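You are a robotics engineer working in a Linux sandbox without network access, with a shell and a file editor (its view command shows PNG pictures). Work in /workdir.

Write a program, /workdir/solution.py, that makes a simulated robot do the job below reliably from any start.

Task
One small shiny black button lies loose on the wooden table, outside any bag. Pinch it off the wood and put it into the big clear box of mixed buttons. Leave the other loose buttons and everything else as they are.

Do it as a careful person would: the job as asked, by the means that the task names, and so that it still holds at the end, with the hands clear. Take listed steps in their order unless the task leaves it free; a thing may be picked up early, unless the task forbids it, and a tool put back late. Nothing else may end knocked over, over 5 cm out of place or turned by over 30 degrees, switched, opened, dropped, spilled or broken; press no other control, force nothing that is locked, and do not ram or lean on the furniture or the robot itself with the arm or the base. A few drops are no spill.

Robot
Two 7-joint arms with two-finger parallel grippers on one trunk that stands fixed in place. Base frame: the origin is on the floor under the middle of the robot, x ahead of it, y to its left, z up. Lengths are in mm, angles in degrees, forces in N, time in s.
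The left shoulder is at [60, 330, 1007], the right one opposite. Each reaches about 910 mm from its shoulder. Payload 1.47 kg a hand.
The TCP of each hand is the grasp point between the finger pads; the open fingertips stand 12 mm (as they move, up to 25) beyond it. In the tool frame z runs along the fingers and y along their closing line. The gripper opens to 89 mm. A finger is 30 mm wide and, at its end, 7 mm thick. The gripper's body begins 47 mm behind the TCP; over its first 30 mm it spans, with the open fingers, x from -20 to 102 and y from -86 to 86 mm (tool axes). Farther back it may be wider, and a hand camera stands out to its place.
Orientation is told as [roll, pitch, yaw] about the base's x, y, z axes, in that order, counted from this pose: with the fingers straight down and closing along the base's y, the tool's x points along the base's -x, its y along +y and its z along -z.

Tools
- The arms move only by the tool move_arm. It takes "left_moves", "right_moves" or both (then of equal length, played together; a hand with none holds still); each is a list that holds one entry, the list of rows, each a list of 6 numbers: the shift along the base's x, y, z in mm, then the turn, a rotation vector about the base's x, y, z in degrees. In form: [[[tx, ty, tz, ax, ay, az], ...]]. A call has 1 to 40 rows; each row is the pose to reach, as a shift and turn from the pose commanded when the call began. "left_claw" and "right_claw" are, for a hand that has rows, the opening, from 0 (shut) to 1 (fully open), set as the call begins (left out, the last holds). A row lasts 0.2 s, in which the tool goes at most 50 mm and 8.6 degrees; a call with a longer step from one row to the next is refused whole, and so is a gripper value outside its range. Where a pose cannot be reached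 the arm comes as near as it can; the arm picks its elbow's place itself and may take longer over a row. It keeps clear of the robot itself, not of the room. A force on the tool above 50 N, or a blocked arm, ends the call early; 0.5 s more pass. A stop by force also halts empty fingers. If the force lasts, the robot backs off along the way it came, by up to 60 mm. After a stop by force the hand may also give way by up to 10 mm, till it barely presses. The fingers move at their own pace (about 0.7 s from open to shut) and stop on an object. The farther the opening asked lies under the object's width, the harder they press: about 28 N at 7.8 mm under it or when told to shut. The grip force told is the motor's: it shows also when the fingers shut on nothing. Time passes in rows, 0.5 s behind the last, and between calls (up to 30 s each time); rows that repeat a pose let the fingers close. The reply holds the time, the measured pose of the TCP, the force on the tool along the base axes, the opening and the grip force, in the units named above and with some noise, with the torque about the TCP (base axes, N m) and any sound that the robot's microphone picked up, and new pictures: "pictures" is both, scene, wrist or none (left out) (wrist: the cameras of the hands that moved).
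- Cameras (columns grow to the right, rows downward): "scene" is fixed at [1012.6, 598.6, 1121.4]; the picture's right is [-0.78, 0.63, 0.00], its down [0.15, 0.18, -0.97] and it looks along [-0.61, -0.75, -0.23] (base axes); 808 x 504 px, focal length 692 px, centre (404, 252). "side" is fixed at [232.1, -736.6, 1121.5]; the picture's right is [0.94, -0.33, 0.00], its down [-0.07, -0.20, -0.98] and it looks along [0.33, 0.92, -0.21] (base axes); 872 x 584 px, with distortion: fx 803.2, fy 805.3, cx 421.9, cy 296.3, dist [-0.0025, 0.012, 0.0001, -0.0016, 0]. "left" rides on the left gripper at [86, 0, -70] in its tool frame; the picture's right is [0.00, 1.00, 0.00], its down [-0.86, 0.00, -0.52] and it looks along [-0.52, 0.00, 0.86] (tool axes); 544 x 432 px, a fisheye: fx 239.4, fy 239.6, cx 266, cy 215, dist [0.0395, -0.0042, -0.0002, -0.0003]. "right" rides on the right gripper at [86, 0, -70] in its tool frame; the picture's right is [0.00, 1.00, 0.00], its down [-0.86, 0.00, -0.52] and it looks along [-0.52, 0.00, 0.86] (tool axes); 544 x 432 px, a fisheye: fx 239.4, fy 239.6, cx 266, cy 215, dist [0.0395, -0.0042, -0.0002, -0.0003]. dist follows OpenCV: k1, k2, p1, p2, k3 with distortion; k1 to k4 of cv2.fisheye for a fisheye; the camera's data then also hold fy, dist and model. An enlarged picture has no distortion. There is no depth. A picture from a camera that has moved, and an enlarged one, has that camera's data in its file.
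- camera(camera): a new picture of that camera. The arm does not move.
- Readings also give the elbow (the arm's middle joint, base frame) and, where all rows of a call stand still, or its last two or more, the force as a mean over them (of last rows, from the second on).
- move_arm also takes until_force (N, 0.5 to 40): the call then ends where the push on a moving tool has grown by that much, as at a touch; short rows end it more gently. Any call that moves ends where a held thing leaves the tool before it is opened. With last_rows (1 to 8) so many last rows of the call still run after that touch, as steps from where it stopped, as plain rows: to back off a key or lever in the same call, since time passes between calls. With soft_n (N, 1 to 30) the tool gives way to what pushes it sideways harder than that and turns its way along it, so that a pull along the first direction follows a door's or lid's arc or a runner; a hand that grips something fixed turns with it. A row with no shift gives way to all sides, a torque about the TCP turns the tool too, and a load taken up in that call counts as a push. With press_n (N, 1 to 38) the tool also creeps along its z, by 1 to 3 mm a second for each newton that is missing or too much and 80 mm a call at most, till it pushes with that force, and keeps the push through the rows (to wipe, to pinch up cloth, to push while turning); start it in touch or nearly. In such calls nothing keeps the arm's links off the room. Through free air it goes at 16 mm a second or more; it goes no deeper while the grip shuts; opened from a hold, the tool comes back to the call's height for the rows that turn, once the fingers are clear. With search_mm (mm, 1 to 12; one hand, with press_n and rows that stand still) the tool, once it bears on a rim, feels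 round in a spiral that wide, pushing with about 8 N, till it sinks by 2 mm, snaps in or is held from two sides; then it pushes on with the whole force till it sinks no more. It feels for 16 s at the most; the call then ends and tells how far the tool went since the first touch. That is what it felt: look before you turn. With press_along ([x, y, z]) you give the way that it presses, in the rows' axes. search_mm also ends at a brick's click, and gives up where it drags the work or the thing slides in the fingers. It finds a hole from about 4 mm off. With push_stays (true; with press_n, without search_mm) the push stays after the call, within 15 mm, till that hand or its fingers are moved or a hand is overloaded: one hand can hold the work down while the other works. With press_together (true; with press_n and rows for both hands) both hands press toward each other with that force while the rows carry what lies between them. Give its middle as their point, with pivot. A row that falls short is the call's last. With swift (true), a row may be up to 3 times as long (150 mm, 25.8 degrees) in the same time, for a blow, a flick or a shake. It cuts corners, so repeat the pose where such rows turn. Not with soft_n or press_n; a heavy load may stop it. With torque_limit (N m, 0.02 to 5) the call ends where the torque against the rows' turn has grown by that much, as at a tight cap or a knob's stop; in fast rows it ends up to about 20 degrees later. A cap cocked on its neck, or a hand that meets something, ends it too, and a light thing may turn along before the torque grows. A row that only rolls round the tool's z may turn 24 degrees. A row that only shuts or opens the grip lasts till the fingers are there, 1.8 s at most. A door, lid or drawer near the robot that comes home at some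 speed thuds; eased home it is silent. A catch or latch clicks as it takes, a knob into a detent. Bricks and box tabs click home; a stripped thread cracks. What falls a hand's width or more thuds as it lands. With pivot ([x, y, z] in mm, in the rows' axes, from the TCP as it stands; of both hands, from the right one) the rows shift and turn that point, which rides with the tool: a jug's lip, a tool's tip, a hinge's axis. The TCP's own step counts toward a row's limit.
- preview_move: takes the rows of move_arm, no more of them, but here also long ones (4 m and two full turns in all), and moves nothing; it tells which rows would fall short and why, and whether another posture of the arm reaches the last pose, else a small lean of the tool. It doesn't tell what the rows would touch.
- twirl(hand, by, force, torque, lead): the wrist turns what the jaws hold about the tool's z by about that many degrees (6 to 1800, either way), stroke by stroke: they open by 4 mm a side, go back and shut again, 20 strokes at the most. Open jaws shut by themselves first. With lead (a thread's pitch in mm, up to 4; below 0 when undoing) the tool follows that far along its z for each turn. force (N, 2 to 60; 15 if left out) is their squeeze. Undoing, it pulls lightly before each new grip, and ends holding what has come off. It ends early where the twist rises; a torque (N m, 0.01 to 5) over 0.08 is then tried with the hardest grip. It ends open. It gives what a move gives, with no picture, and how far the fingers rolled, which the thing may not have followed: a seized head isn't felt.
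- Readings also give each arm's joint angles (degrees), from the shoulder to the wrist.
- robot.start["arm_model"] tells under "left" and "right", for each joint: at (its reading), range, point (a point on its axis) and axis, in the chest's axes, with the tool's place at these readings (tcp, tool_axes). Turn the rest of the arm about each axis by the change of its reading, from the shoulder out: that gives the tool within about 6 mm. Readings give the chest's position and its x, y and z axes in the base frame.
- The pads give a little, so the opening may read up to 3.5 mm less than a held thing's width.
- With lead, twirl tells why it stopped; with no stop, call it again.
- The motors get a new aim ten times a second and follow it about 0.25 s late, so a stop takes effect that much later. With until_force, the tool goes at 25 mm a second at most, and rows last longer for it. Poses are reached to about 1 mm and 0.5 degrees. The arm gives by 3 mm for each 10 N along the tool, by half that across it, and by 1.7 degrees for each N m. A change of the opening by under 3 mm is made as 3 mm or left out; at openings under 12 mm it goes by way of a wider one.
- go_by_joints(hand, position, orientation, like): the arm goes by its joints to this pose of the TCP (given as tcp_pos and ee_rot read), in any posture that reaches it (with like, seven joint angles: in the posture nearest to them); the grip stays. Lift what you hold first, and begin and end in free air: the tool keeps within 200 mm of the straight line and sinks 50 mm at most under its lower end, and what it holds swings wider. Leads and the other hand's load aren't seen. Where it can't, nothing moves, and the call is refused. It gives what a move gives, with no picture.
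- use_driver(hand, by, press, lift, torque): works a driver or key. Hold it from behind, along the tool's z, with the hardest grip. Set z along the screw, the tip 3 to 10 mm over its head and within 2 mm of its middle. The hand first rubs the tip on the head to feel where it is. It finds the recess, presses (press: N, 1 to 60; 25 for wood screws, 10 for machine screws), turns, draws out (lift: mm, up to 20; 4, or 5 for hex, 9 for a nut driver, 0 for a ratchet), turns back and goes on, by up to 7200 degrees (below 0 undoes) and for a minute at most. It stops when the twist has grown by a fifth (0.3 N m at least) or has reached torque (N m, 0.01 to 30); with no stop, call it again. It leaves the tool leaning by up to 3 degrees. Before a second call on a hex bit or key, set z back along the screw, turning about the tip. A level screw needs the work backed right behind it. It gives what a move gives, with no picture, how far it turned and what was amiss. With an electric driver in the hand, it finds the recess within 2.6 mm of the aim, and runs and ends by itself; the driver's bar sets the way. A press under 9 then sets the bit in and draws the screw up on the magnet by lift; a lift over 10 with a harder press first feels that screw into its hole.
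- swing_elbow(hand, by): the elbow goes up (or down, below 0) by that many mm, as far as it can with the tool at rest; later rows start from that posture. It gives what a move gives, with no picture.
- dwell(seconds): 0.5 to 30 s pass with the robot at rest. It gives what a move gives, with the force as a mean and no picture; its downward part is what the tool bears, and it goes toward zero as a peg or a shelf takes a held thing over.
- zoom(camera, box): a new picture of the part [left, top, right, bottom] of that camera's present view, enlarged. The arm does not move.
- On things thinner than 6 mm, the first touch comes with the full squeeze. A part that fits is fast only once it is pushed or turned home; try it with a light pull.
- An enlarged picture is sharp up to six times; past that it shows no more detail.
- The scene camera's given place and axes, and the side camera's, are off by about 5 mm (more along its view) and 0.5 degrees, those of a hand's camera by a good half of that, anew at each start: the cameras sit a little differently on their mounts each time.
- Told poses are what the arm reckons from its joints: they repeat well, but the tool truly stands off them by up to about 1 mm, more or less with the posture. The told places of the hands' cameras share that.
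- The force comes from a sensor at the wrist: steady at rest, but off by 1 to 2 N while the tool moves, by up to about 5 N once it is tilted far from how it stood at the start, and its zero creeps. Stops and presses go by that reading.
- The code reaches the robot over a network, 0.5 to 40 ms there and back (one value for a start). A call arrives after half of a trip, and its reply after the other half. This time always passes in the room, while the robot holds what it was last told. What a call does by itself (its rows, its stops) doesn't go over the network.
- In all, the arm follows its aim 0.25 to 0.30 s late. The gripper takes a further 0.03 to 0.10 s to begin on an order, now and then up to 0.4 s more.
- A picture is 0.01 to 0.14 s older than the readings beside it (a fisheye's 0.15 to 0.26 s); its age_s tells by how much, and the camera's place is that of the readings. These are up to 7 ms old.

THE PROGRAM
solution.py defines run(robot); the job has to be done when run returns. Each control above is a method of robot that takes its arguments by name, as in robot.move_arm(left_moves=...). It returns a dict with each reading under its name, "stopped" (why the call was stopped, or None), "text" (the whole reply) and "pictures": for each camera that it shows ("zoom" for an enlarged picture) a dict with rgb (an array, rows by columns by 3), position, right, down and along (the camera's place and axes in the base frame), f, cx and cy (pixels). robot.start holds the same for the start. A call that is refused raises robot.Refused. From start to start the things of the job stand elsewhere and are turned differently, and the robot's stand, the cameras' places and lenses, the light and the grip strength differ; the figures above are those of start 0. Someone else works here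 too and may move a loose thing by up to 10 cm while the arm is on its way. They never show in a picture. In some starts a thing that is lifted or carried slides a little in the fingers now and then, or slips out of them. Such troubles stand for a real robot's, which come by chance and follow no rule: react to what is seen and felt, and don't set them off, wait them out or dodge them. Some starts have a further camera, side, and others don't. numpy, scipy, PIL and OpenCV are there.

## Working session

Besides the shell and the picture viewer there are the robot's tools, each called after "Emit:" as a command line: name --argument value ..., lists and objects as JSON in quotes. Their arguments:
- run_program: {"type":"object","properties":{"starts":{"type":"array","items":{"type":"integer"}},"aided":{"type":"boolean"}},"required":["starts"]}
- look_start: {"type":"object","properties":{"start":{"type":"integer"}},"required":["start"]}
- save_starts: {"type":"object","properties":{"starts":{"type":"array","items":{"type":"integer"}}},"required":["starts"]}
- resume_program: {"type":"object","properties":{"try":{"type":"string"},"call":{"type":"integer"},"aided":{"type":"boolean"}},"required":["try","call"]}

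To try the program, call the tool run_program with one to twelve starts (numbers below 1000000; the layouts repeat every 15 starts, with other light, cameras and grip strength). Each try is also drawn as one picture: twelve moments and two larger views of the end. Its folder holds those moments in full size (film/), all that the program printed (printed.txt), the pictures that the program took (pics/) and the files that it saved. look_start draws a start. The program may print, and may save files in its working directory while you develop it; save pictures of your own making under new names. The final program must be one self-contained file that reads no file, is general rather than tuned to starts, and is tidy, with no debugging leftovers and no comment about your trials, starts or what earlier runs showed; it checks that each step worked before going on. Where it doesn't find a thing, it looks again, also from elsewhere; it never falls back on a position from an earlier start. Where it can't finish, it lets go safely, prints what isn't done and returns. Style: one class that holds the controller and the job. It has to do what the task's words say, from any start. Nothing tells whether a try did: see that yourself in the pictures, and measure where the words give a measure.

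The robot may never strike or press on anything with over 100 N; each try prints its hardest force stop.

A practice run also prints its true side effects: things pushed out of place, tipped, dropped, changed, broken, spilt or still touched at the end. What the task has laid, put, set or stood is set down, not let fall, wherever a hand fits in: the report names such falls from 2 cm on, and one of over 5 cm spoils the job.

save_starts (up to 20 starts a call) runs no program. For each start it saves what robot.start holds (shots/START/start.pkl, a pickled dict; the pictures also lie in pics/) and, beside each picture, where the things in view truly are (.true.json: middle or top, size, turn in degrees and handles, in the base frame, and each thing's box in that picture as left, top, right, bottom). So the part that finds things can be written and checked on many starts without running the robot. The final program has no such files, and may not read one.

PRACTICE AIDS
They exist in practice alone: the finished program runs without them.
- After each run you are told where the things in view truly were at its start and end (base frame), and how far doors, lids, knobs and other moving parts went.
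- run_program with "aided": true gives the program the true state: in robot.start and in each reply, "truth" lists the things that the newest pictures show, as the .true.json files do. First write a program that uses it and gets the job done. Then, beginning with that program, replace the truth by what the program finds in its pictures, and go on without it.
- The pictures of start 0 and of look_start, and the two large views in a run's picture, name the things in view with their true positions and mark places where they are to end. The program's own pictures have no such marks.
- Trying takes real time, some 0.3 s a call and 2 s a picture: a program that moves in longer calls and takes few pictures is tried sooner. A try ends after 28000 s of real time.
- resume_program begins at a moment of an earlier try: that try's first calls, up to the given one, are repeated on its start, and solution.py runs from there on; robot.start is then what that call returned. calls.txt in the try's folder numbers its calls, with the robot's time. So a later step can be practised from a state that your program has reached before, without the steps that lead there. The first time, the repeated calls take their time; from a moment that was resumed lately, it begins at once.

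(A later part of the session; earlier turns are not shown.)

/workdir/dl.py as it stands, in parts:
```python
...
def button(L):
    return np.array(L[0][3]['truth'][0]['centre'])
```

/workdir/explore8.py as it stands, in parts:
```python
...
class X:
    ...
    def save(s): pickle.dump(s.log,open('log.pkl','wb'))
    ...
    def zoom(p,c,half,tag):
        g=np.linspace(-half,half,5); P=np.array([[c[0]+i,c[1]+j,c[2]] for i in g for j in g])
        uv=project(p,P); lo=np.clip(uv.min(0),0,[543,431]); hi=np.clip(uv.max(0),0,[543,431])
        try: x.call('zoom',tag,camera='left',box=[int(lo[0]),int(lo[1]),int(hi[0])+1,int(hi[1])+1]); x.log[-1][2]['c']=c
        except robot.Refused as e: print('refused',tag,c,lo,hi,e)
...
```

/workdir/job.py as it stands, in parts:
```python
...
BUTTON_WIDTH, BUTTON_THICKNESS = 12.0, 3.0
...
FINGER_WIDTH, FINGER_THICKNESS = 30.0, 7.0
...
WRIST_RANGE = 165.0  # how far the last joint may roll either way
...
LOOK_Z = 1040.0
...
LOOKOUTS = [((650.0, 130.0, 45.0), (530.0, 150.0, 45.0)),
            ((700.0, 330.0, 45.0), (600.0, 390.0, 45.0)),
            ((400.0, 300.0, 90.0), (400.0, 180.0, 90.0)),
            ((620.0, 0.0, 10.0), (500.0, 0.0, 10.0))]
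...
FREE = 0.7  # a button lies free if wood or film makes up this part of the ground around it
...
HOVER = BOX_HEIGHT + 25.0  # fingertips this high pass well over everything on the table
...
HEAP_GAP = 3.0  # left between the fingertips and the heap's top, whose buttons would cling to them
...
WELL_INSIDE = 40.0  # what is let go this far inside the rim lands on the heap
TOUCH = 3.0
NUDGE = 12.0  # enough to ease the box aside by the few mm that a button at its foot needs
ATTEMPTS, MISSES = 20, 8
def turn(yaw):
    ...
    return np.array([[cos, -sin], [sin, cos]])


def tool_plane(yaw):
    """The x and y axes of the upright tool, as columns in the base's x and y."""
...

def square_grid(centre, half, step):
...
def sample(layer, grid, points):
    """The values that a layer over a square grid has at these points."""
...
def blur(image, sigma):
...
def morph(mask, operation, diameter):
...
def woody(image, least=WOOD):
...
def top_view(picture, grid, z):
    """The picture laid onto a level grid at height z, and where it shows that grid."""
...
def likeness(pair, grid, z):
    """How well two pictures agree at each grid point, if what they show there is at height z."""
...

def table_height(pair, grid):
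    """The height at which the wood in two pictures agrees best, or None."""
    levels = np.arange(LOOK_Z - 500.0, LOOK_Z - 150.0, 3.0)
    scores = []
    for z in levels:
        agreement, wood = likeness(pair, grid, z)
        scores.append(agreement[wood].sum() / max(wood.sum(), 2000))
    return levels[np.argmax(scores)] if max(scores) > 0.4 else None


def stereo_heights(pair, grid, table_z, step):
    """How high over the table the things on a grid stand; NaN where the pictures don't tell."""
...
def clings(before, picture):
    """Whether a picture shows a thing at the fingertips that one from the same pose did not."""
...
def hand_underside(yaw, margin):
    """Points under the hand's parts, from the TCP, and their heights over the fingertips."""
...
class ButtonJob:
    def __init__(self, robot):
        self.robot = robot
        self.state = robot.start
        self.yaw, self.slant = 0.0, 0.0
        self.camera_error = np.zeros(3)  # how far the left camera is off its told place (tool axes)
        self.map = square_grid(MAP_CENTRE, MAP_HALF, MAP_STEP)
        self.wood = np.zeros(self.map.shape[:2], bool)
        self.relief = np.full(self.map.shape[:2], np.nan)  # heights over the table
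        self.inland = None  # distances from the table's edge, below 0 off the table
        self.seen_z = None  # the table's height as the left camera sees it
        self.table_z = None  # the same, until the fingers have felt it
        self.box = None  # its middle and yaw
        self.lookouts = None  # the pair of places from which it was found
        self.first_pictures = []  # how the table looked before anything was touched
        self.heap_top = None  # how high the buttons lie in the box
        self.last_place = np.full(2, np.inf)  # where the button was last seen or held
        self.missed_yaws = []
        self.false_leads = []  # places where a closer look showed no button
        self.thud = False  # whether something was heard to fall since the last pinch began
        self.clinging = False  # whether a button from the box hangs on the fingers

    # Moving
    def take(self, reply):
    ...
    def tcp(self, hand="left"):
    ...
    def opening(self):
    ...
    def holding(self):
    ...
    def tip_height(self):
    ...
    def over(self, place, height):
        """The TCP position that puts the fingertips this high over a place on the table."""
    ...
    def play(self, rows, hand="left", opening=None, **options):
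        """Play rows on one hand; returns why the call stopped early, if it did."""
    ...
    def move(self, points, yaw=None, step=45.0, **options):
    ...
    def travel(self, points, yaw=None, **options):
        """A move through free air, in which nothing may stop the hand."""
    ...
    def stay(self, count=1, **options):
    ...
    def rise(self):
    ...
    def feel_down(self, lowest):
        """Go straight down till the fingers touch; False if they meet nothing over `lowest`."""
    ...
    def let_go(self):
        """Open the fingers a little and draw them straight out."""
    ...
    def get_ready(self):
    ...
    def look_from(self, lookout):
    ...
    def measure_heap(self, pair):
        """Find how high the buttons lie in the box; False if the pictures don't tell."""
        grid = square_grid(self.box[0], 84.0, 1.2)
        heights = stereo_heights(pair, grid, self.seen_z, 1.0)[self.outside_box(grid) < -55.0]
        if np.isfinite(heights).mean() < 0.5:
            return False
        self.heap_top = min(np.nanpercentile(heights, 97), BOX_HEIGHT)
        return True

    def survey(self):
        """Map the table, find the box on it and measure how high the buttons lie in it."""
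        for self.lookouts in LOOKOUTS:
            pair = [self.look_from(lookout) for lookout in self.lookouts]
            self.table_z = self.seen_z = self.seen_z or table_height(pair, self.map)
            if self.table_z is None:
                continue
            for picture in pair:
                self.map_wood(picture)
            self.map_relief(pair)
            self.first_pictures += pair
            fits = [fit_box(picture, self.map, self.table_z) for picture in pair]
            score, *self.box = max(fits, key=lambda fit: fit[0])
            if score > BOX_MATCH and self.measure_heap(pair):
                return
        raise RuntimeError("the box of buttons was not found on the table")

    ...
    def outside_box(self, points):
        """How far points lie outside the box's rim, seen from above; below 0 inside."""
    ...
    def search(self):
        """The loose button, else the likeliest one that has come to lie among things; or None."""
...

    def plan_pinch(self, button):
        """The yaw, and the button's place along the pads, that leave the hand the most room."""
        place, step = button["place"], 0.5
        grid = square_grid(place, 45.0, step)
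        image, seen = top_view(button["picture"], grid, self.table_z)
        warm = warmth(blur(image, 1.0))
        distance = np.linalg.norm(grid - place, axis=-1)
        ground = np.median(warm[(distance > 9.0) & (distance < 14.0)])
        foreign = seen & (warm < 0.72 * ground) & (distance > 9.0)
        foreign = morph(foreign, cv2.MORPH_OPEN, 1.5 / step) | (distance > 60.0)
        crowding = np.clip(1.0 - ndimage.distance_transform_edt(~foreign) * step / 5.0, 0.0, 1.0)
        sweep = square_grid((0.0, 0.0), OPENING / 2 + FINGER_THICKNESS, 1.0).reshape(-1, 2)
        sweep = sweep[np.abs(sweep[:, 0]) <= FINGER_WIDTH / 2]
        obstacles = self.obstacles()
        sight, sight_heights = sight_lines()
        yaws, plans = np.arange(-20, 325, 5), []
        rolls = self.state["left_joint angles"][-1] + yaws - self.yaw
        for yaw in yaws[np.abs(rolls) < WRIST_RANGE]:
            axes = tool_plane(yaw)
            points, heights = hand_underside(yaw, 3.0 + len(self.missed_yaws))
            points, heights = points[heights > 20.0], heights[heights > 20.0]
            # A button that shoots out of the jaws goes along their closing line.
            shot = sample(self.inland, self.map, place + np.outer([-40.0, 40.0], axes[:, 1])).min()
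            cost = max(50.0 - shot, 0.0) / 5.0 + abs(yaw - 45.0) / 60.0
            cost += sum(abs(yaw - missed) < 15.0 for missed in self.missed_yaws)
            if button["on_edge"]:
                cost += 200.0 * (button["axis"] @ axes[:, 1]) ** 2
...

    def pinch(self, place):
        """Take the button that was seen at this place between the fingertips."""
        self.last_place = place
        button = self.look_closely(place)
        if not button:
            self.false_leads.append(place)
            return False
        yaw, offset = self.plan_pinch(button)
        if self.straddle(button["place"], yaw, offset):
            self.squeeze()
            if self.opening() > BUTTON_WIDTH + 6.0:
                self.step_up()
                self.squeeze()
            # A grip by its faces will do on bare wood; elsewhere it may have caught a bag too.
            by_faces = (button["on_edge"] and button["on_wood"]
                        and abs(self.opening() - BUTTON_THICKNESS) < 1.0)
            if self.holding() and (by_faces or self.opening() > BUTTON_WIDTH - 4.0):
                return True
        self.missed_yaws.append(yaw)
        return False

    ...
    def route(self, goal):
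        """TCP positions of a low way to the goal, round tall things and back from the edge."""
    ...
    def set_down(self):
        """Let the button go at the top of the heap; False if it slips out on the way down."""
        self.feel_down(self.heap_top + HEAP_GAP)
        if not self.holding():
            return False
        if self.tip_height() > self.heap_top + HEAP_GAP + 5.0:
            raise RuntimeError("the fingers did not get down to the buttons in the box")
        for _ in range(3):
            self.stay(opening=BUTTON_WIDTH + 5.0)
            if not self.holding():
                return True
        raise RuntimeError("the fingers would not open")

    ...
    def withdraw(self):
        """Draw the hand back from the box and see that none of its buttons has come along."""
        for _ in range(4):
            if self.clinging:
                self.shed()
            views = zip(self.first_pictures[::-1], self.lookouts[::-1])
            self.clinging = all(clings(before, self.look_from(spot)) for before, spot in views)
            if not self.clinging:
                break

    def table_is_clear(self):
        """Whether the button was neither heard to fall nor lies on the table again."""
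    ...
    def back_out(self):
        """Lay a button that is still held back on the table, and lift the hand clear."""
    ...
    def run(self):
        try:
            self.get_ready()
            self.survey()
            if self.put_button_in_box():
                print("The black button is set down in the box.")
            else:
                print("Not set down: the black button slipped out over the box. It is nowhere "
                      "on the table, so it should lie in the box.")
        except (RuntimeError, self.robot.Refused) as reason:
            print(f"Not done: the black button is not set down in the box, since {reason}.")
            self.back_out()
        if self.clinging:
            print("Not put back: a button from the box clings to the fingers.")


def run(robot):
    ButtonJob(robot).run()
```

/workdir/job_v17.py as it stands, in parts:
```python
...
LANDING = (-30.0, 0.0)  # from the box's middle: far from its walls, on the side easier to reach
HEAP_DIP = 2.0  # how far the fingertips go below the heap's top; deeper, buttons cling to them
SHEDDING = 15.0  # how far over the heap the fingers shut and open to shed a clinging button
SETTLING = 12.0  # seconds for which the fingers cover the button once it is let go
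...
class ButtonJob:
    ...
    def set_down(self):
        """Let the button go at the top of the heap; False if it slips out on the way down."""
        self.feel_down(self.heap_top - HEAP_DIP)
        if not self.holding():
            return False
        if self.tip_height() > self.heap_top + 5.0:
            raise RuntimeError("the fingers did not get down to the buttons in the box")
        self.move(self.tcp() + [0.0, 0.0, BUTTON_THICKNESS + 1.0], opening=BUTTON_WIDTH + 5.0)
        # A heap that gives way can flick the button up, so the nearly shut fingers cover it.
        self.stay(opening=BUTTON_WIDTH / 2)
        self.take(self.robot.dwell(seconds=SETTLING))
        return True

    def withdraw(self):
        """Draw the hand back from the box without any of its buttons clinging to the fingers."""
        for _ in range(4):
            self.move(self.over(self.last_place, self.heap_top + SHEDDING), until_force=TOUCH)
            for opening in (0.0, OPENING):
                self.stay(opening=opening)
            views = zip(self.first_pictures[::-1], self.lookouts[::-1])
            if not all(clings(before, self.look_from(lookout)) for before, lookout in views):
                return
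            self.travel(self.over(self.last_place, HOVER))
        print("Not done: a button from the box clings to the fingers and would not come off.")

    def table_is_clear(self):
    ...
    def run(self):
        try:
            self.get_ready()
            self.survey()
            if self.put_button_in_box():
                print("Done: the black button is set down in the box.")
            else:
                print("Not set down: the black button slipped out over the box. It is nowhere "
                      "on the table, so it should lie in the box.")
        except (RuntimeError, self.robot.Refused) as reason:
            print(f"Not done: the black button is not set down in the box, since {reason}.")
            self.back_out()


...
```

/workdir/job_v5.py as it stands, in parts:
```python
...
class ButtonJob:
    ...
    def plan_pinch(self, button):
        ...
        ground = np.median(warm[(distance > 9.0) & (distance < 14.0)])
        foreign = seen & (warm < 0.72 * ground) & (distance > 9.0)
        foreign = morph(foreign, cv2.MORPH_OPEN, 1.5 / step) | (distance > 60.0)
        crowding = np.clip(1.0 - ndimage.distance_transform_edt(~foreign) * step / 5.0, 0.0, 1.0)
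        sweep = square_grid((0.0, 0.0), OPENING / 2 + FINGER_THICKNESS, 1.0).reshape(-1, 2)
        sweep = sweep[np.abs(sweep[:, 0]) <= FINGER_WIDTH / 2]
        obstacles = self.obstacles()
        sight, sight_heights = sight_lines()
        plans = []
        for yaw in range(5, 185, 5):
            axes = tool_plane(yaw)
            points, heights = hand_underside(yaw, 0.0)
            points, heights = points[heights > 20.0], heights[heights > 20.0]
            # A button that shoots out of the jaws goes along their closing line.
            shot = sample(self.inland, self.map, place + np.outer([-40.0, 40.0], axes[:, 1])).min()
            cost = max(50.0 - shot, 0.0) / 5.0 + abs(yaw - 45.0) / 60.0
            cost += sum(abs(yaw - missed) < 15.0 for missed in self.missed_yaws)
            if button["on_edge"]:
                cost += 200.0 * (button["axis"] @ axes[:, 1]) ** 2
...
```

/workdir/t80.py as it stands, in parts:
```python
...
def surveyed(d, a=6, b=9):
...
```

Emit:
resume_program --try "113_start1177" --call 45 --aided true

```text
start 1177: the program ran to its end; ended at 79 s after 30 calls; force stops 0; side effects: none; picture: runs/114_start1177/film.png
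truly, at the start (base frame, mm): small button middle [407.0, 207.0, 741.0], turned -171.0 degrees; button box middle [722.0, -70.0, 779.0], turned -44.0 degrees; baseball cap middle [577.0, 317.0, 768.0]; large button middle [608.0, 44.0, 742.0], turned 52.0 degrees; zip bag middle [581.0, 124.0, 740.0]; large button middle [625.0, 71.0, 742.0], turned 12.0 degrees; large button middle [652.0, 87.0, 742.0], turned -28.0 degrees
truly, at the end (base frame, mm): small button middle [587.0, 96.0, 742.0], turned -2.0 degrees; button box middle [722.0, -70.0, 779.0], turned -44.0 degrees; zip bag middle [582.0, 124.0, 740.0]; large button middle [625.0, 71.0, 742.0], turned 12.0 degrees; large button middle [608.0, 44.0, 742.0], turned 52.0 degrees; large button middle [652.0, 87.0, 742.0], turned -28.0 degrees; small button middle [692.0, 109.0, 741.0], turned 79.0 degrees; zip bag middle [720.0, 133.0, 741.0]; zip bag middle [776.0, 124.0, 743.0]; zip bag middle [752.0, 191.0, 740.0]; large button middle [778.0, 40.0, 742.0], turned 110.0 degrees; zip bag middle [752.0, 209.0, 741.0]; baseball cap middle [577.0, 317.0, 768.0]; bag of large cream buttons middle [822.0, 84.0, 753.0], turned -45.0 degrees; zip bag middle [783.0, 235.0, 742.0]; bag of blue buttons middle [839.0, 117.0, 746.0], turned -45.0 degrees
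touch: z765.9 f0.4 w24.0 [([586, 97, 742], 0)]
up1.5: z767.1 f-0.1 w24.0 [([586, 97, 742], 0)]
shut: z767.1 f0.0 w0.0 [([585, 98, 741], 0)]
lift: z777.4 f0.1 w0.0 [([585, 98, 742], 0)]
up1.0: z767.7 f-0.2 w24.0 [([585, 98, 742], 0)]
shut: z767.7 f0.0 w0.0 [([587, 96, 742], 0)]
lift: z777.6 f-0.3 w0.0 [([587, 96, 742], 0)]
up0.6: z766.4 f0.0 w24.0 [([587, 96, 742], 0)]
shut: z766.9 f1.6 w0.0 [([588, 95, 741], 0)]
lift: z775.8 f0.0 w0.0 [([587, 96, 742], 0)]
```

```bash
cd /workdir; python3 -c "
import cv2,numpy as np
a=cv2.imread('runs/114_start1177/film_a.png'); h=a.shape[1]//2
cv2.imwrite('v/m.png',np.vstack([a[:,:h],a[:,h:]]))"; cat runs/113_start1177/pics/054_left.json; sed -n 44,53p runs/113_start1177/calls.txt; ls exp*.py -t | head -30 | xargs grep -l -i "bag" 
```

```text
{"position": [525.7, 34.0, 836.9], "right": [-0.7102, 0.7041, 0.0023], "down": [0.6022, 0.6058, 0.5202], "along": [0.3648, 0.3708, -0.8541], "f": 239.4, "cx": 266.0, "cy": 215.0, "fy": 239.6, "dist": [0.0395, -0.0042, -0.0002, -0.0003], "model": "fisheye", "age_s": 0.183}44 48.5 s move_arm
45 54.6 s move_arm
46 55.7 s dwell
47 55.7 s camera
48 55.8 s zoom
49 56.6 s move_arm
50 59.0 s move_arm
51 60.8 s move_arm
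52 62.8 s move_arm
53 63.9 s dwell
exp27.py
exp26.py
exp25.py
```

View /workdir/v/m.png

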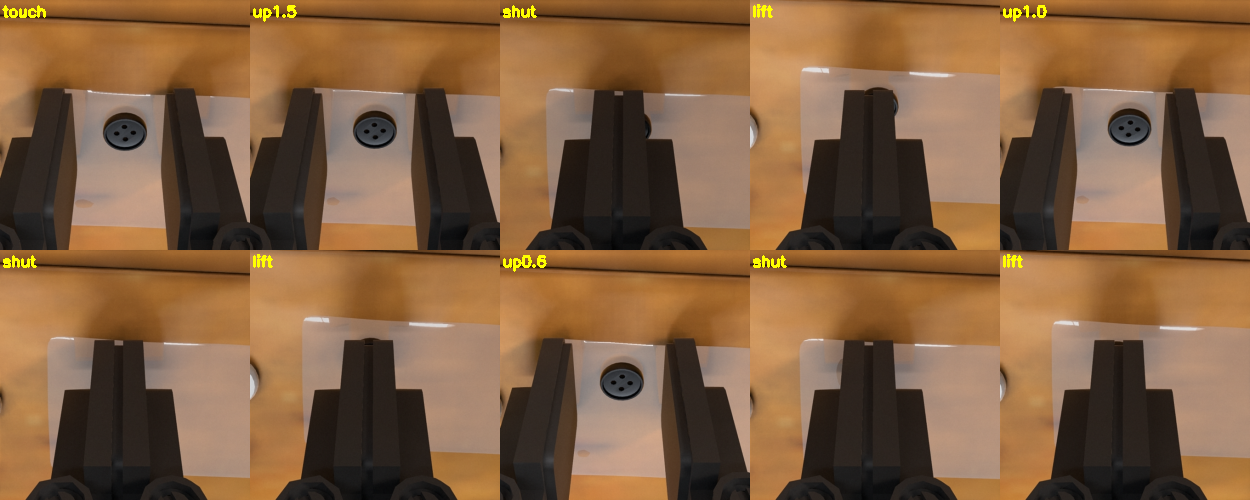

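```bash
cd /workdir; cat exp27.py; for d in runs/08[4-7]_*; do echo "$d: $(head -c 330 $d/printed.txt | tr '\n' '|')"; done | head -30
```

```text
class W(ButtonJob):
    lift = 0.0
    def squeeze(self):
        gap, force = self.lift if self.n else (0, TOUCH)
        if gap:
            shift = LAST[0][1] * tool_plane(self.yaw)[:, 1]
            self.move(self.tcp() + [*shift, 6.0])
            self.stay(4, opening=gap); self.feel_down(-5.0)
        press = {"press_n": force, "press_along": [0.0, 0.0, -1.0]}
        self.note += f" h{self.tip_height():.1f}"
        self.stay(4, **press); self.note += f">{self.tip_height():.1f}"
        self.stay(4, opening=0.0, **press)
        self.note += f" w{self.opening():.1f}"
    def thing(self, name, near):
        c = [np.array(t["centre"]) for t in self.state["truth"] if t["name"] == name]
        return min(c, key=lambda p: np.linalg.norm(p[:2] - near), default=np.zeros(3))
def run(robot):
    rng = np.random.default_rng(); j = W(robot); j.note = ""; j.n = 0; j.lift = VARIANTS[rng.integers(len(VARIANTS))]
    j.get_ready(); j.survey()
    bag = j.thing("zip bag", j.box[0] + (-141, 195))
    try:
        for j.n in range(4):
            for _ in range(4):
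                b = j.search()
                if not b: raise RuntimeError("lost")
                if j.pinch(b["place"]): break
                j.note += " miss"; j.last_place = j.tcp()[:2]; j.let_go()
            else: raise RuntimeError("unpinched")
            j.missed_yaws = []
            j.move(j.tcp() + [0, 0, 25.0]); j.stay()
            j.note += f" bag{(j.thing('zip bag', bag[:2]) - bag).astype(int).tolist()} |"
            if j.n == 3: break
            spot = bag[:2] + turn(-44) @ [rng.uniform(0, 30), rng.uniform(-18, 5)]
            if j.holding():
                j.move(j.route(spot)); j.feel_down(1.0)
            j.last_place = j.tcp()[:2]; j.let_go()
        j.back_out()
    except RuntimeError as e: j.note += " " + str(e); j.back_out()
    print(j.lift, j.note)
    j.move([300.0, 620.0, 1150.0], 150.0)
VARIANTS = [(0, 12.0), (15, 12.0)]
LAST = [None]; _bj = between_jaws
def between_jaws(*a):
    r = _bj(*a); LAST[0] = r[0]; return r
runs/084_start1087: straddle True (np.int64(45), 0); squeeze 12.0 h=0.4 [([407.0, 207.0, 741.0], 0)]; carry True; Done: the black button is set down in the box.|
runs/085_start1096: 0.0  w12.0/h0.3 bag[0, 0, 0] | w0.0/h1.8 miss w11.5/h0.8 bag[3, 8, 1] | w11.5/h0.7 bag[7, 3, 2] | w1.7/h2.0 miss w12.0/h0.2 bag[-5, 2, 2] ||
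runs/085_start1098: 0.0  w12.1/h0.0 bag[0, 0, 0] | w2.4/h0.7 miss miss miss miss unpinched|
runs/085_start1099: 1.0  w12.0/h-0.1 bag[0, 0, 0] | w0.0/h1.9 miss w0.0/h2.0 miss w0.0/h2.0 miss miss unpinched|
runs/085_start1102: 0.0  w12.0/h0.2 bag[0, 0, 0] | w7.6/h0.7 miss w0.0/h2.0 miss w12.0/h0.1 bag[-8, 5, 3] | w2.8/h0.9 miss miss w11.6/h1.2 bag[-12, 9, 3] | w12.0/h1.1 bag[-14, 10, 3] ||
runs/085_start1104: 1.0  w12.0/h0.1 bag[0, 0, 0] | w0.0/h1.7 miss w0.0/h1.6 miss w2.9/h1.5 miss w2.9/h1.1 bag[-3, 2, 0] | w2.9/h3.8 bag[-9, 15, 0] | w2.9/h1.1 bag[-7, 8, 0] ||
runs/085_start1106: 0.0  w12.0/h0.3 bag[0, 0, 0] | w12.0/h0.3 bag[0, 0, 0] | w2.9/h0.5 miss w2.9/h0.4 miss w12.0/h0.9 bag[-12, 11, 3] | w12.0/h0.5 bag[-19, 15, 3] ||
runs/085_start1109: 1.0  w12.0/h-0.1 bag[0, 0, 0] | w2.4/h1.1 miss w0.0/h1.8 miss w0.0/h1.6 miss w2.8/h1.3 bag[9, -9, 16] | w4.8/h5.0 miss w2.8/h1.8 miss w12.0/h1.4 bag[-6, 15, 3] | w12.0/h0.4 bag[-7, 16, 3] ||
runs/085_start1110: 1.0  w12.0/h0.2 bag[0, 0, 0] | w12.0/h0.4 bag[0, 0, 0] | w0.0/h1.7 miss w0.0/h3.5 miss w0.0/h3.7 miss w0.0/h4.6 miss unpinched|
runs/086_start1113: 14.5  w12.1 bag[0, 0, 0] | o15,0.1 w12.1 bag[0, 0, 0] | o14,0.2 w12.1 bag[0, 0, 0] | o15,1.4 w2.9 miss o15,1.1 w2.9 bag[0, 2, 14] ||
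runs/086_start1114: 14.5  w12.0 bag[0, 0, 0] | miss miss miss miss unpinched|
runs/086_start1117: 14.5  w12.0 bag[0, 0, 0] | o14,1.3 w0.0 miss o15,1.1 w12.0 bag[4, 6, 1] | o14,0.9 w0.0 miss lost|
runs/086_start1119: 14.5  w12.0 bag[0, 0, 0] | miss o14,0.0 w11.5 bag[0, 0, 0] | miss miss miss miss unpinched|
runs/086_start1121: 14.5  w12.0 bag[0, 0, 0] | o14,-0.2 w12.0 bag[-2, 2, 0] | o14,1.3 w0.0 miss lost|
runs/086_start1124: 14.5  w12.2 bag[0, 0, 0] | o14,0.9 w0.0 miss o15,1.0 w12.2 bag[0, 5, 1] | o14,0.9 w0.0 miss o15,0.9 w12.2 bag[7, -3, 1] | o14,1.1 w0.0 miss o15,3.7 w0.0 miss o15,3.7 w0.0 miss o15,1.0 w0.0 miss unpinched|
runs/086_start1125: 14.5  w0.0 miss w11.9 bag[0, 0, 0] | o14,1.3 w0.0 miss lost|
runs/086_start1129: 14.5  w12.2 bag[0, 0, 0] | o14,0.8 w12.5 bag[-1, 0, 1] | o15,1.0 w2.3 miss o15,0.1 w12.2 bag[3, 5, 2] | o14,0.9 w2.7 miss o15,1.1 w2.7 bag[7, 0, 16] ||
runs/087_start1128: (15, 12.0)  h0.1>0.0 w11.9 bag[0, 0, 0] | h1.0>0.7 w11.9 bag[-6, 5, 2] | h1.2>0.1 w0.0 miss h0.9>0.5 w0.0 miss h1.0>0.6 w0.0 miss h1.1>0.7 w2.6 bag[1, 7, 2] | h1.1>1.2 w0.0 miss h0.0>-0.1 w11.6 bag[8, 14, 2] ||
runs/087_start1132: (0, 12.0)  h0.0>0.0 w11.8 bag[0, 0, 0] | h1.0>0.6 w3.0 miss miss h0.0>-0.1 w11.5 bag[0, 4, 5] | h0.1>-0.1 w11.8 bag[5, 8, 6] | h1.2>0.4 w3.0 miss miss h3.8>3.5 w0.0 miss h0.9>0.0 w0.0 miss unpinched|
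runs/087_start1134: (15, 12.0)  h0.0>-0.1 w12.0 bag[0, 0, 0] | lost|
runs/087_start1136: (15, 12.0)  h0.0>0.0 w12.0 bag[0, 0, 0] | h1.2>1.3 w0.0 miss h1.2>0.9 w12.0 bag[-6, 8, 2] | h1.2>1.0 w2.3 miss h1.3>1.1 w11.6 bag[-5, 8, 1] | h1.5>1.0 w12.0 bag[-6, 11, 1] ||
runs/087_start1139: (15, 12.0)  h0.0>0.0 w12.0 bag[0, 0, 0] | h1.0>0.8 w2.9 miss h1.2>0.9 w2.9 miss h1.1>1.0 w2.9 miss h1.3>1.1 w2.9 miss unpinched|
runs/087_start1140: (15, 12.0)  h-0.1>-0.1 w12.0 bag[0, 0, 0] | h1.3>0.9 w0.0 miss lost|
runs/087_start1143: (0, 12.0)  h0.0>-0.1 w12.0 bag[0, 0, 0] | miss h1.1>0.8 w2.8 miss h1.1>1.0 w12.0 bag[6, -4, 4] | miss miss h1.0>0.8 w12.0 bag[-1, -5, 4] | h1.0>0.7 w11.5 bag[-2, -7, 4] ||
runs/087_start1144: (15, 12.0)  h0.0>0.0 w12.0 bag[0, 0, 0] | h-0.1>-0.3 w12.0 bag[0, 0, 0] | h1.2>1.0 w12.0 bag[5, -7, 0] | h1.0>0.9 w12.0 bag[3, -3, 0] ||
```

```bash
cd /workdir; cat > exp40.py <<'E'


def run(robot):
    j = ButtonJob(robot); j.take(robot.dwell(seconds=0.5)); j.yaw = j.state["left_ee_rot"][2]; j.table_z = j.seen_z = 740.0; ims = []; log = []
    def shot(tag):
        r = robot.zoom(camera="left", box=[186, 175, 346, 335])
        T = r.get("truth", []); b = [([int(v) for v in x["centre"]], x["tilt"]) for x in T if x["name"] == "small button" and x["size"][0] == 12.0]
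        bag = [[int(v) for v in x["centre"]] for x in T if x["name"] == "zip bag"]
        im = cv2.resize(r["pictures"]["zoom"]["rgb"][..., ::-1], (250, 250), interpolation=cv2.INTER_AREA).copy()
        cv2.putText(im, f"{tag}", (2, 16), 0, .5, (0, 255, 255), 2); ims.append(im)
        log.append(f"{tag}: {j.tcp()} f{j.state['left_contact_force'][2]} {b[:1]} {bag[:1]}")
    shot("touch"); z0 = j.tcp()[2]
    j.play([[0, 0, LIFT, 0, 0, 0]] * 2); shot("up")
    d = tool_plane(j.yaw)[:, 1]
    for k in range(4):
        j.play([[*(d * s), 0, 0, 0, 0] for s in (5, 10, 15, 20, 20)]); shot("sweep")
    print("\n".join(log))
    cv2.imwrite("film_a.png", np.hstack(ims))
    j.move([j.tcp() + [0, 0, 80], [300.0, 620.0, 1150.0]], 150.0)
E
(cat job.py exp40.py; echo "LIFT=1.2") > solution.py
```

```text
(no output)
```

Emit:
resume_program --try "113_start1177" --call 45 --aided true

```text
start 1177: the program ran to its end; ended at 70 s after 13 calls; force stops 0; side effects: none; picture: runs/115_start1177/film.png
truly, at the start (base frame, mm): small button middle [407.0, 207.0, 741.0], turned -171.0 degrees; button box middle [722.0, -70.0, 779.0], turned -44.0 degrees; baseball cap middle [577.0, 317.0, 768.0]; large button middle [608.0, 44.0, 742.0], turned 52.0 degrees; zip bag middle [581.0, 124.0, 740.0]; large button middle [625.0, 71.0, 742.0], turned 12.0 degrees; large button middle [652.0, 87.0, 742.0], turned -28.0 degrees
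truly, at the end (base frame, mm): small button middle [544.0, 158.0, 742.0], turned 70.0 degrees; button box middle [722.0, -70.0, 779.0], turned -44.0 degrees
touch: [586.4  94.7 765.9] f0.4 [([586, 97, 742], 0)] [[582, 124, 740]]
up: [586.2  94.9 767.1] f-0.2 [([586, 97, 742], 0)] [[582, 124, 740]]
sweep: [571.4 109.5 767. ] f0.0 [([584, 117, 742], 180)] [[579, 130, 740]]
sweep: [557.8 123.6 767.7] f0.0 [([573, 129, 742], 173)] [[577, 133, 740]]
sweep: [543.1 137.4 767.7] f-0.1 [([558, 143, 742], 178)] [[573, 136, 740]]
sweep: [529.7 151.4 767.4] f0.3 [([544, 158, 742], 180)] [[567, 141, 740]]
```

View /workdir/runs/115_start1177/film_a.png

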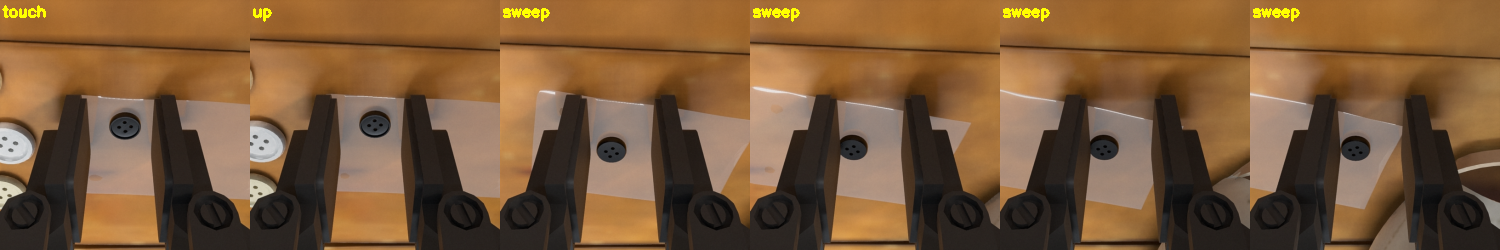

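```bash
cd /workdir; for s in 1178 1182 1186 1175 1180; do tail -1 runs/113_start$s/calls.txt; done; cat > solution.py <<'E'
import time
def run(robot):
    out = []
    for k in range(12):
        r = robot.dwell(seconds=0.5)
        b = [t for t in r.get("truth") or [] if t["name"] == "small button" and t["size"][0] == 12.0]
        if not b:
            b = [t for t in robot.camera(camera="right")["truth"] if t["name"] == "small button" and t["size"][0] == 12.0]
        out.append(",".join(str(int(v)) for v in [*b[0]["centre"], b[0]["yaw"], b[0]["tilt"]]) if b else "-")
    print(r["time_s"], " ".join(out))
E
```

```text
49 55.8 s move_arm
45 51.0 s move_arm
45 51.0 s move_arm
49 57.4 s move_arm
44 53.0 s move_arm
```

Emit:
resume_program --try "113_start1178" --call 49 --aided true

```text
start 1178: the program ran to its end; ended at 68 s after 12 calls; force stops 0; side effects: none; picture: runs/116_start1178/film.png
truly, at the start (base frame, mm): small button middle [450.0, 275.0, 741.0], turned -94.0 degrees; button box middle [722.0, 0.0, 779.0], turned -44.0 degrees; large button middle [608.0, 114.0, 742.0], turned 52.0 degrees; baseball cap middle [577.0, 387.0, 768.0]; large button middle [625.0, 142.0, 742.0], turned 12.0 degrees; zip bag middle [581.0, 195.0, 740.0]; large button middle [652.0, 158.0, 742.0], turned -28.0 degrees
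truly, at the end (base frame, mm): small button middle [685.0, 7.0, 794.0], turned -159.0 degrees; button box middle [722.0, 0.0, 779.0], turned -44.0 degrees
68.2 688,7,792,-177,144 688,7,792,-174,142 686,9,795,-168,115 686,9,795,-165,114 686,8,795,-161,113 686,8,795,-157,112 685,8,795,-156,111 685,8,795,-157,111 685,7,795,-158,110 685,7,795,-159,110 685,7,794,-159,109 685,7,794,-159,108
```

Emit:
resume_program --try "113_start1182" --call 45 --aided true

```text
start 1182: the program ran to its end; ended at 63 s after 12 calls; force stops 0; side effects: small button was let fall 3 cm into its place; picture: runs/117_start1182/film.png
truly, at the start (base frame, mm): small button middle [538.0, 53.0, 741.0], turned -79.0 degrees; button box middle [722.0, -70.0, 779.0], turned -44.0 degrees; baseball cap middle [577.0, 317.0, 768.0]; zip bag middle [581.0, 124.0, 740.0]; large button middle [625.0, 71.0, 742.0], turned 12.0 degrees; large button middle [608.0, 44.0, 742.0], turned 52.0 degrees; large button middle [652.0, 87.0, 742.0], turned -28.0 degrees; small button middle [692.0, 109.0, 741.0], turned 79.0 degrees; zip bag middle [720.0, 133.0, 741.0]; zip bag middle [752.0, 209.0, 741.0]
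truly, at the end (base frame, mm): small button middle [688.0, -63.0, 792.0], turned -90.0 degrees; button box middle [722.0, -70.0, 779.0], turned -44.0 degrees
63.4 687,-62,794,-98,102 686,-62,794,-97,101 686,-62,794,-97,101 687,-62,794,-94,105 687,-61,794,-91,108 687,-62,794,-89,112 687,-62,794,-89,115 687,-62,793,-90,121 688,-63,792,-93,129 688,-63,792,-92,131 688,-63,792,-91,134 688,-63,792,-90,137
```

Emit:
resume_program --try "113_start1186" --call 45 --aided true

```text
start 1186: the program ran to its end; ended at 63 s after 12 calls; force stops 0; side effects: small button was let fall 2 cm into its place; picture: runs/118_start1186/film.png
truly, at the start (base frame, mm): small button middle [395.0, 206.0, 741.0], turned 1.0 degrees; button box middle [652.0, -71.0, 779.0], turned -44.0 degrees; large button middle [538.0, 43.0, 742.0], turned 52.0 degrees; large button middle [554.0, 71.0, 742.0], turned 12.0 degrees; large button middle [581.0, 87.0, 742.0], turned -28.0 degrees; zip bag middle [511.0, 124.0, 740.0]; baseball cap middle [507.0, 316.0, 768.0]; small button middle [621.0, 108.0, 741.0], turned 79.0 degrees; large button middle [708.0, 39.0, 742.0], turned 110.0 degrees; zip bag middle [649.0, 133.0, 741.0]
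truly, at the end (base frame, mm): small button middle [615.0, -65.0, 794.0], turned 33.0 degrees; button box middle [652.0, -71.0, 779.0], turned -44.0 degrees
63.2 617,-62,795,67,112 616,-62,795,64,109 616,-62,795,61,107 616,-62,795,58,102 616,-62,795,58,101 616,-62,795,53,96 616,-62,795,53,94 615,-63,795,53,94 615,-63,794,53,93 615,-63,794,51,93 615,-64,795,40,83 615,-65,794,33,79
```

Emit:
resume_program --try "113_start1175" --call 49 --aided true

```text
start 1175: the program ran to its end; ended at 70 s after 12 calls; force stops 0; side effects: none; picture: runs/119_start1175/film.png
truly, at the start (base frame, mm): small button middle [415.0, 275.0, 741.0], turned 134.0 degrees; button box middle [722.0, 0.0, 779.0], turned -44.0 degrees; baseball cap middle [577.0, 387.0, 768.0]; large button middle [608.0, 114.0, 742.0], turned 52.0 degrees; zip bag middle [581.0, 195.0, 740.0]; large button middle [625.0, 142.0, 742.0], turned 12.0 degrees
truly, at the end (base frame, mm): small button middle [691.0, 8.0, 794.0], turned 19.0 degrees; button box middle [722.0, 0.0, 779.0], turned -44.0 degrees
69.6 691,9,794,15,141 691,8,794,14,143 691,8,794,15,142 691,8,794,16,141 691,8,794,16,143 691,8,794,16,143 691,8,794,17,142 691,8,794,18,141 691,8,794,17,143 691,8,794,18,142 691,8,794,19,141 691,8,794,19,142
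```

```bash
cd /workdir; cp job_v17.py job.py; cp job.py solution.py; cat > t94.py <<'E'
from t80 import *
import sys, pickle
from multiprocessing import Pool
cv2.setNumThreads(1)
def one(d):
    n=[int(f.split("/")[-1][:3]) for f in sorted(glob.glob(f"runs/{d}/pics/*left.png"))[1:3]]
    try: j=surveyed(d,*n)
    except Exception: return None
    pair=j.first_pictures
    grid = square_grid(j.box[0], 84.0, 1.2)
    h = stereo_heights(pair, grid, j.seen_z, 1.0); v=h[j.outside_box(grid) < -55.0]
    zs=np.arange(j.seen_z-9,j.seen_z+9.1,1.)
    L=[likeness(pair,j.map,z) for z in zs]; out=j.outside_box(j.map)
    est=[]
    for m in (out>-1e9, out<250, out<150, out<90):
        est.append(zs[np.argmax([a[w&m&(out>0)].mean() for a,w in L])])
    return [j.seen_z, *est, *(j.seen_z+np.nanpercentile(v,[50,80,97]))]
if __name__=="__main__":
    ds=[d.split("/")[1] for r in sys.argv[1:] for d in sorted(glob.glob(f"runs/{r}_start*"))]
    R=np.array([r for r in Pool(2).map(one,ds) if r]); np.save("hh.npy",R); print(len(R))
    for k,name in enumerate(["coarse","fine all","250","150","90"]):
        print(name, [(round((R[:,c]-R[:,k]).mean(),1), round((R[:,c]-R[:,k]).std(),2), (R[:,c]-R[:,k]).min(), (R[:,c]-R[:,k]).max()) for c in (5,6,7)])
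E
ls -d runs/09[5-9]* runs/10[0-4]* | awk -F_ '{print $1}' | uniq -c | tr '\n' ' '; time python3 t94.py 104 113 103 2>&1 | sed 's/np.float64//g'
```

```text
     12 runs/095       1 runs/096       1 runs/097       1 runs/098       1 runs/099      12 runs/100      12 runs/101       4 runs/102       6 runs/103      12 runs/104 30
coarse [((62.0), (1.97), (59.0), (66.0)), ((65.3), (2.02), (62.0), (70.0)), ((69.3), (2.06), (66.0), (73.0))]
fine all [((62.2), (1.38), (59.0), (65.0)), ((65.4), (1.43), (62.0), (69.0)), ((69.4), (1.48), (66.0), (72.0))]
250 [((62.2), (1.25), (59.0), (64.0)), ((65.4), (1.38), (62.0), (68.0)), ((69.4), (1.28), (67.0), (72.0))]
150 [((61.4), (1.23), (59.0), (64.0)), ((64.7), (1.32), (62.0), (68.0)), ((68.7), (1.14), (67.0), (71.0))]
90 [((61.3), (1.56), (59.0), (65.0)), ((64.6), (1.58), (62.0), (69.0)), ((68.6), (1.45), (66.0), (72.0))]
real	1m16.672s
user	2m21.911s
sys	0m1.192s
```

```bash
cd /workdir; python3 - <<'E'
s=open("job_v17.py").read()
def rep(a,b):
    global s
    assert s.count(a)==1,(s.count(a),a); s=s.replace(a,b)
rep('''HEAP_DIP = 2.0  # how far the fingertips go below the heap's top; deeper, buttons cling to them
''','''HEAP_GAP = 1.0  # left between the fingertips and the heap's top, whose buttons would cling to them
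''')
rep('''TOUCH = 3.0
''','''SKIM = 0.8  # left between the fingertips and a film, so that they don't drag it along
TOUCH = 3.0
''')
rep('''def table_height(pair, grid):
    """The height at which the wood in two pictures agrees best, or None."""
    levels = np.arange(LOOK_Z - 500.0, LOOK_Z - 150.0, 3.0)
''','''def table_height(pair, grid, levels):
    """The level at which the wood in two pictures agrees best, or None."""
''')
rep('''        grid = square_grid(self.box[0], 84.0, 1.2)
        heights = stereo_heights(pair, grid, self.seen_z, 1.0)[self.outside_box(grid) < -55.0]
''','''        around, grid = square_grid(self.box[0], 270.0, 3.0), square_grid(self.box[0], 84.0, 1.2)
        ground = table_height(pair, around, self.seen_z + np.arange(-9.0, 10.0)) or self.seen_z
        heights = stereo_heights(pair, grid, ground, 1.0)[self.outside_box(grid) < -55.0]
''')
rep('''        for self.lookouts in LOOKOUTS:
''','''        levels = np.arange(LOOK_Z - 500.0, LOOK_Z - 150.0, 3.0)
        for self.lookouts in LOOKOUTS:
''')
rep("table_height(pair, self.map)","table_height(pair, self.map, levels)")
rep("self.feel_down(self.heap_top - HEAP_DIP)","self.feel_down(self.heap_top + HEAP_GAP)")
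rep("self.tip_height() > self.heap_top + 5.0","self.tip_height() > self.heap_top + HEAP_GAP + 5.0")
rep('''        self.missed_yaws = []
''','''        self.missed_yaws = []
        self.sweeps = 0  # how often the button was pushed along since the last pinch
''')
rep('''        self.thud = False  # whether something was heard to fall since the last pinch began
''','''        self.thud = False  # whether something was heard to fall since the last pinch began
        self.clinging = False  # whether a button from the box hangs on the fingers
''')
rep('''    def plan_pinch(self, button):
''','''    def yaws_in_reach(self):
        yaws = np.arange(-20, 325, 5)
        return yaws[np.abs(self.state["left_joint angles"][-1] + yaws - self.yaw) < WRIST_RANGE]

    def plan_pinch(self, button):
''')
rep('''        yaws, plans = np.arange(-20, 325, 5), []
        rolls = self.state["left_joint angles"][-1] + yaws - self.yaw
        for yaw in yaws[np.abs(rolls) < WRIST_RANGE]:
''','''        plans = []
        for yaw in self.yaws_in_reach():
''')
rep('''    def pinch(self, place):
''','''    def plan_sweep(self, button):
        """The yaw, heading and length of the shortest push that ends on bare wood; or None."""
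        place = button["place"]
        grid = square_grid(place, 70.0, 1.0)
        image, seen = top_view(button["picture"], grid, self.table_z)
        bare = morph(seen & woody(blur(image, 1.0)), cv2.MORPH_CLOSE, 5.0)
        room = ndimage.distance_transform_edt(bare & (sample(self.inland, self.map, grid) > 15.0))
        obstacles, lengths, plans = self.obstacles(), np.arange(5.0, 56.0), []
        for yaw in self.yaws_in_reach():
            points, heights = hand_underside(yaw, 3.0)
            points, heights = points[heights > 20.0], heights[heights > 20.0]
            for heading in np.outer([-1.0, 1.0], tool_plane(yaw)[:, 1]):
                ends = lengths[sample(room, grid, place + np.outer(lengths, heading)) > 12.0]
                if len(ends):
                    clash = sum(np.maximum(sample(obstacles, self.map, centre + points) - heights, 0)
                                for centre in place + np.outer([-20.0, ends[0]], heading)).sum()
                    cost = ends[0] + clash / 20.0 + abs(yaw - 45.0) / 30.0
                    plans.append((cost, yaw, heading, ends[0]))
        return min(plans, key=lambda plan: plan[0])[1:] if plans else None

    def sweep(self, place, yaw, heading, length):
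        """Push the button along with the side of the shut fingers."""
        contact = place - (BUTTON_WIDTH / 2 + FINGER_THICKNESS) * heading
        self.travel(self.over(contact - 7.0 * heading, HOVER), yaw, opening=0.0)
        if self.feel_down(-20.0) and self.tip_height() < BUTTON_THICKNESS:
            start = self.tcp() + [0.0, 0.0, SKIM]
            self.move(start)
            self.move([*(contact + length * heading), start[2]], step=5.0, until_force=TOUCH)
            self.last_place = place + length * heading
        self.rise()

    def pinch(self, place):
''')
rep('''        yaw, offset = self.plan_pinch(button)
''','''        # Film bunches up between the fingers, so a button that lies on a bag goes to the wood first.
        on_film = button["free"] > FREE and not button["on_wood"]
        sweep = self.plan_sweep(button) if on_film and self.sweeps < 2 else None
        self.sweeps = self.sweeps + 1 if sweep else 0
        if sweep:
            self.sweep(button["place"], *sweep)
            return False
        yaw, offset = self.plan_pinch(button)
''')
rep('''            if not all(clings(before, self.look_from(lookout)) for before, lookout in views):
                return
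            self.travel(self.over(self.last_place, HOVER))
        print("Not done: a button from the box clings to the fingers and would not come off.")
''','''            self.clinging = all(clings(before, self.look_from(spot)) for before, spot in views)
            if not self.clinging:
                return
            self.travel(self.over(self.last_place, HOVER))
''')
rep('''print("Done: the black button is set down in the box.")''','''print("The black button is set down in the box.")''')
rep('''            self.back_out()


''','''            self.back_out()
        if self.clinging:
            print("Not put back: a button from the box clings to the fingers.")


''')
open("job.py","w").write(s)
E
awk 'length>100{print FILENAME": "FNR}' job.py
cat > exp41.py <<'E'


class W(ButtonJob):
    def thing(self, name, near):
        c = [t for t in self.state["truth"] if t["name"] == name]
        return min(c, key=lambda p: np.linalg.norm(np.array(p["centre"])[:2] - near), default={"centre": [0, 0, 0], "corners": np.zeros((4, 3))})
    def sweep(self, place, yaw, heading, length):
        ButtonJob.sweep(self, place, yaw, heading, length)
        b = self.thing("small button", place)
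        self.note += f" S{length:.0f}>{(np.array(b['centre'])[:2] - place) @ heading:.0f}"
    def squeeze(self):
        h = self.tip_height(); ButtonJob.squeeze(self); self.note += f" h{h:.1f}w{self.opening():.1f}"
def run(robot):
    rng = np.random.default_rng(); j = W(robot); j.note = ""
    j.get_ready(); j.survey(); j.note = f"top {j.heap_top:.0f}"
    bag0 = j.thing("zip bag", j.box[0] + (-141, 195)); bag = np.array(bag0["centre"])
    def ang(b): d = np.subtract(*np.array(b["corners"])[:2]); return np.degrees(np.arctan2(d[1], d[0]))
    try:
        for n in range(4):
            for _ in range(6):
                b = j.search()
                if not b: raise RuntimeError("lost")
                if j.pinch(b["place"]): break
                j.note += "-"; j.let_go()
            else: raise RuntimeError("unpinched")
            j.missed_yaws = []
            j.move(j.tcp() + [0, 0, 15.0]); j.stay()
            now = j.thing("zip bag", bag[:2])
            j.note += f" bag{np.linalg.norm(now['centre'] - bag):.0f}/{(ang(now) - ang(bag0) + 45) % 90 - 45:.0f}d |"
            if n == 3: break
            spot = np.array(now["centre"])[:2] + turn(-44) @ [rng.uniform(-25, 28), rng.uniform(-20, 15)]
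            if j.holding():
                j.move(j.route(spot)); j.feel_down(2.0)
            j.last_place = j.tcp()[:2]; j.let_go()
        j.back_out()
    except RuntimeError as e: j.note += " " + str(e); j.back_out()
    print(j.note)
    j.move([300.0, 620.0, 1150.0], 150.0)
E
cat job.py exp41.py > solution.py
```

```text
job.py: 705
job.py: 729
```

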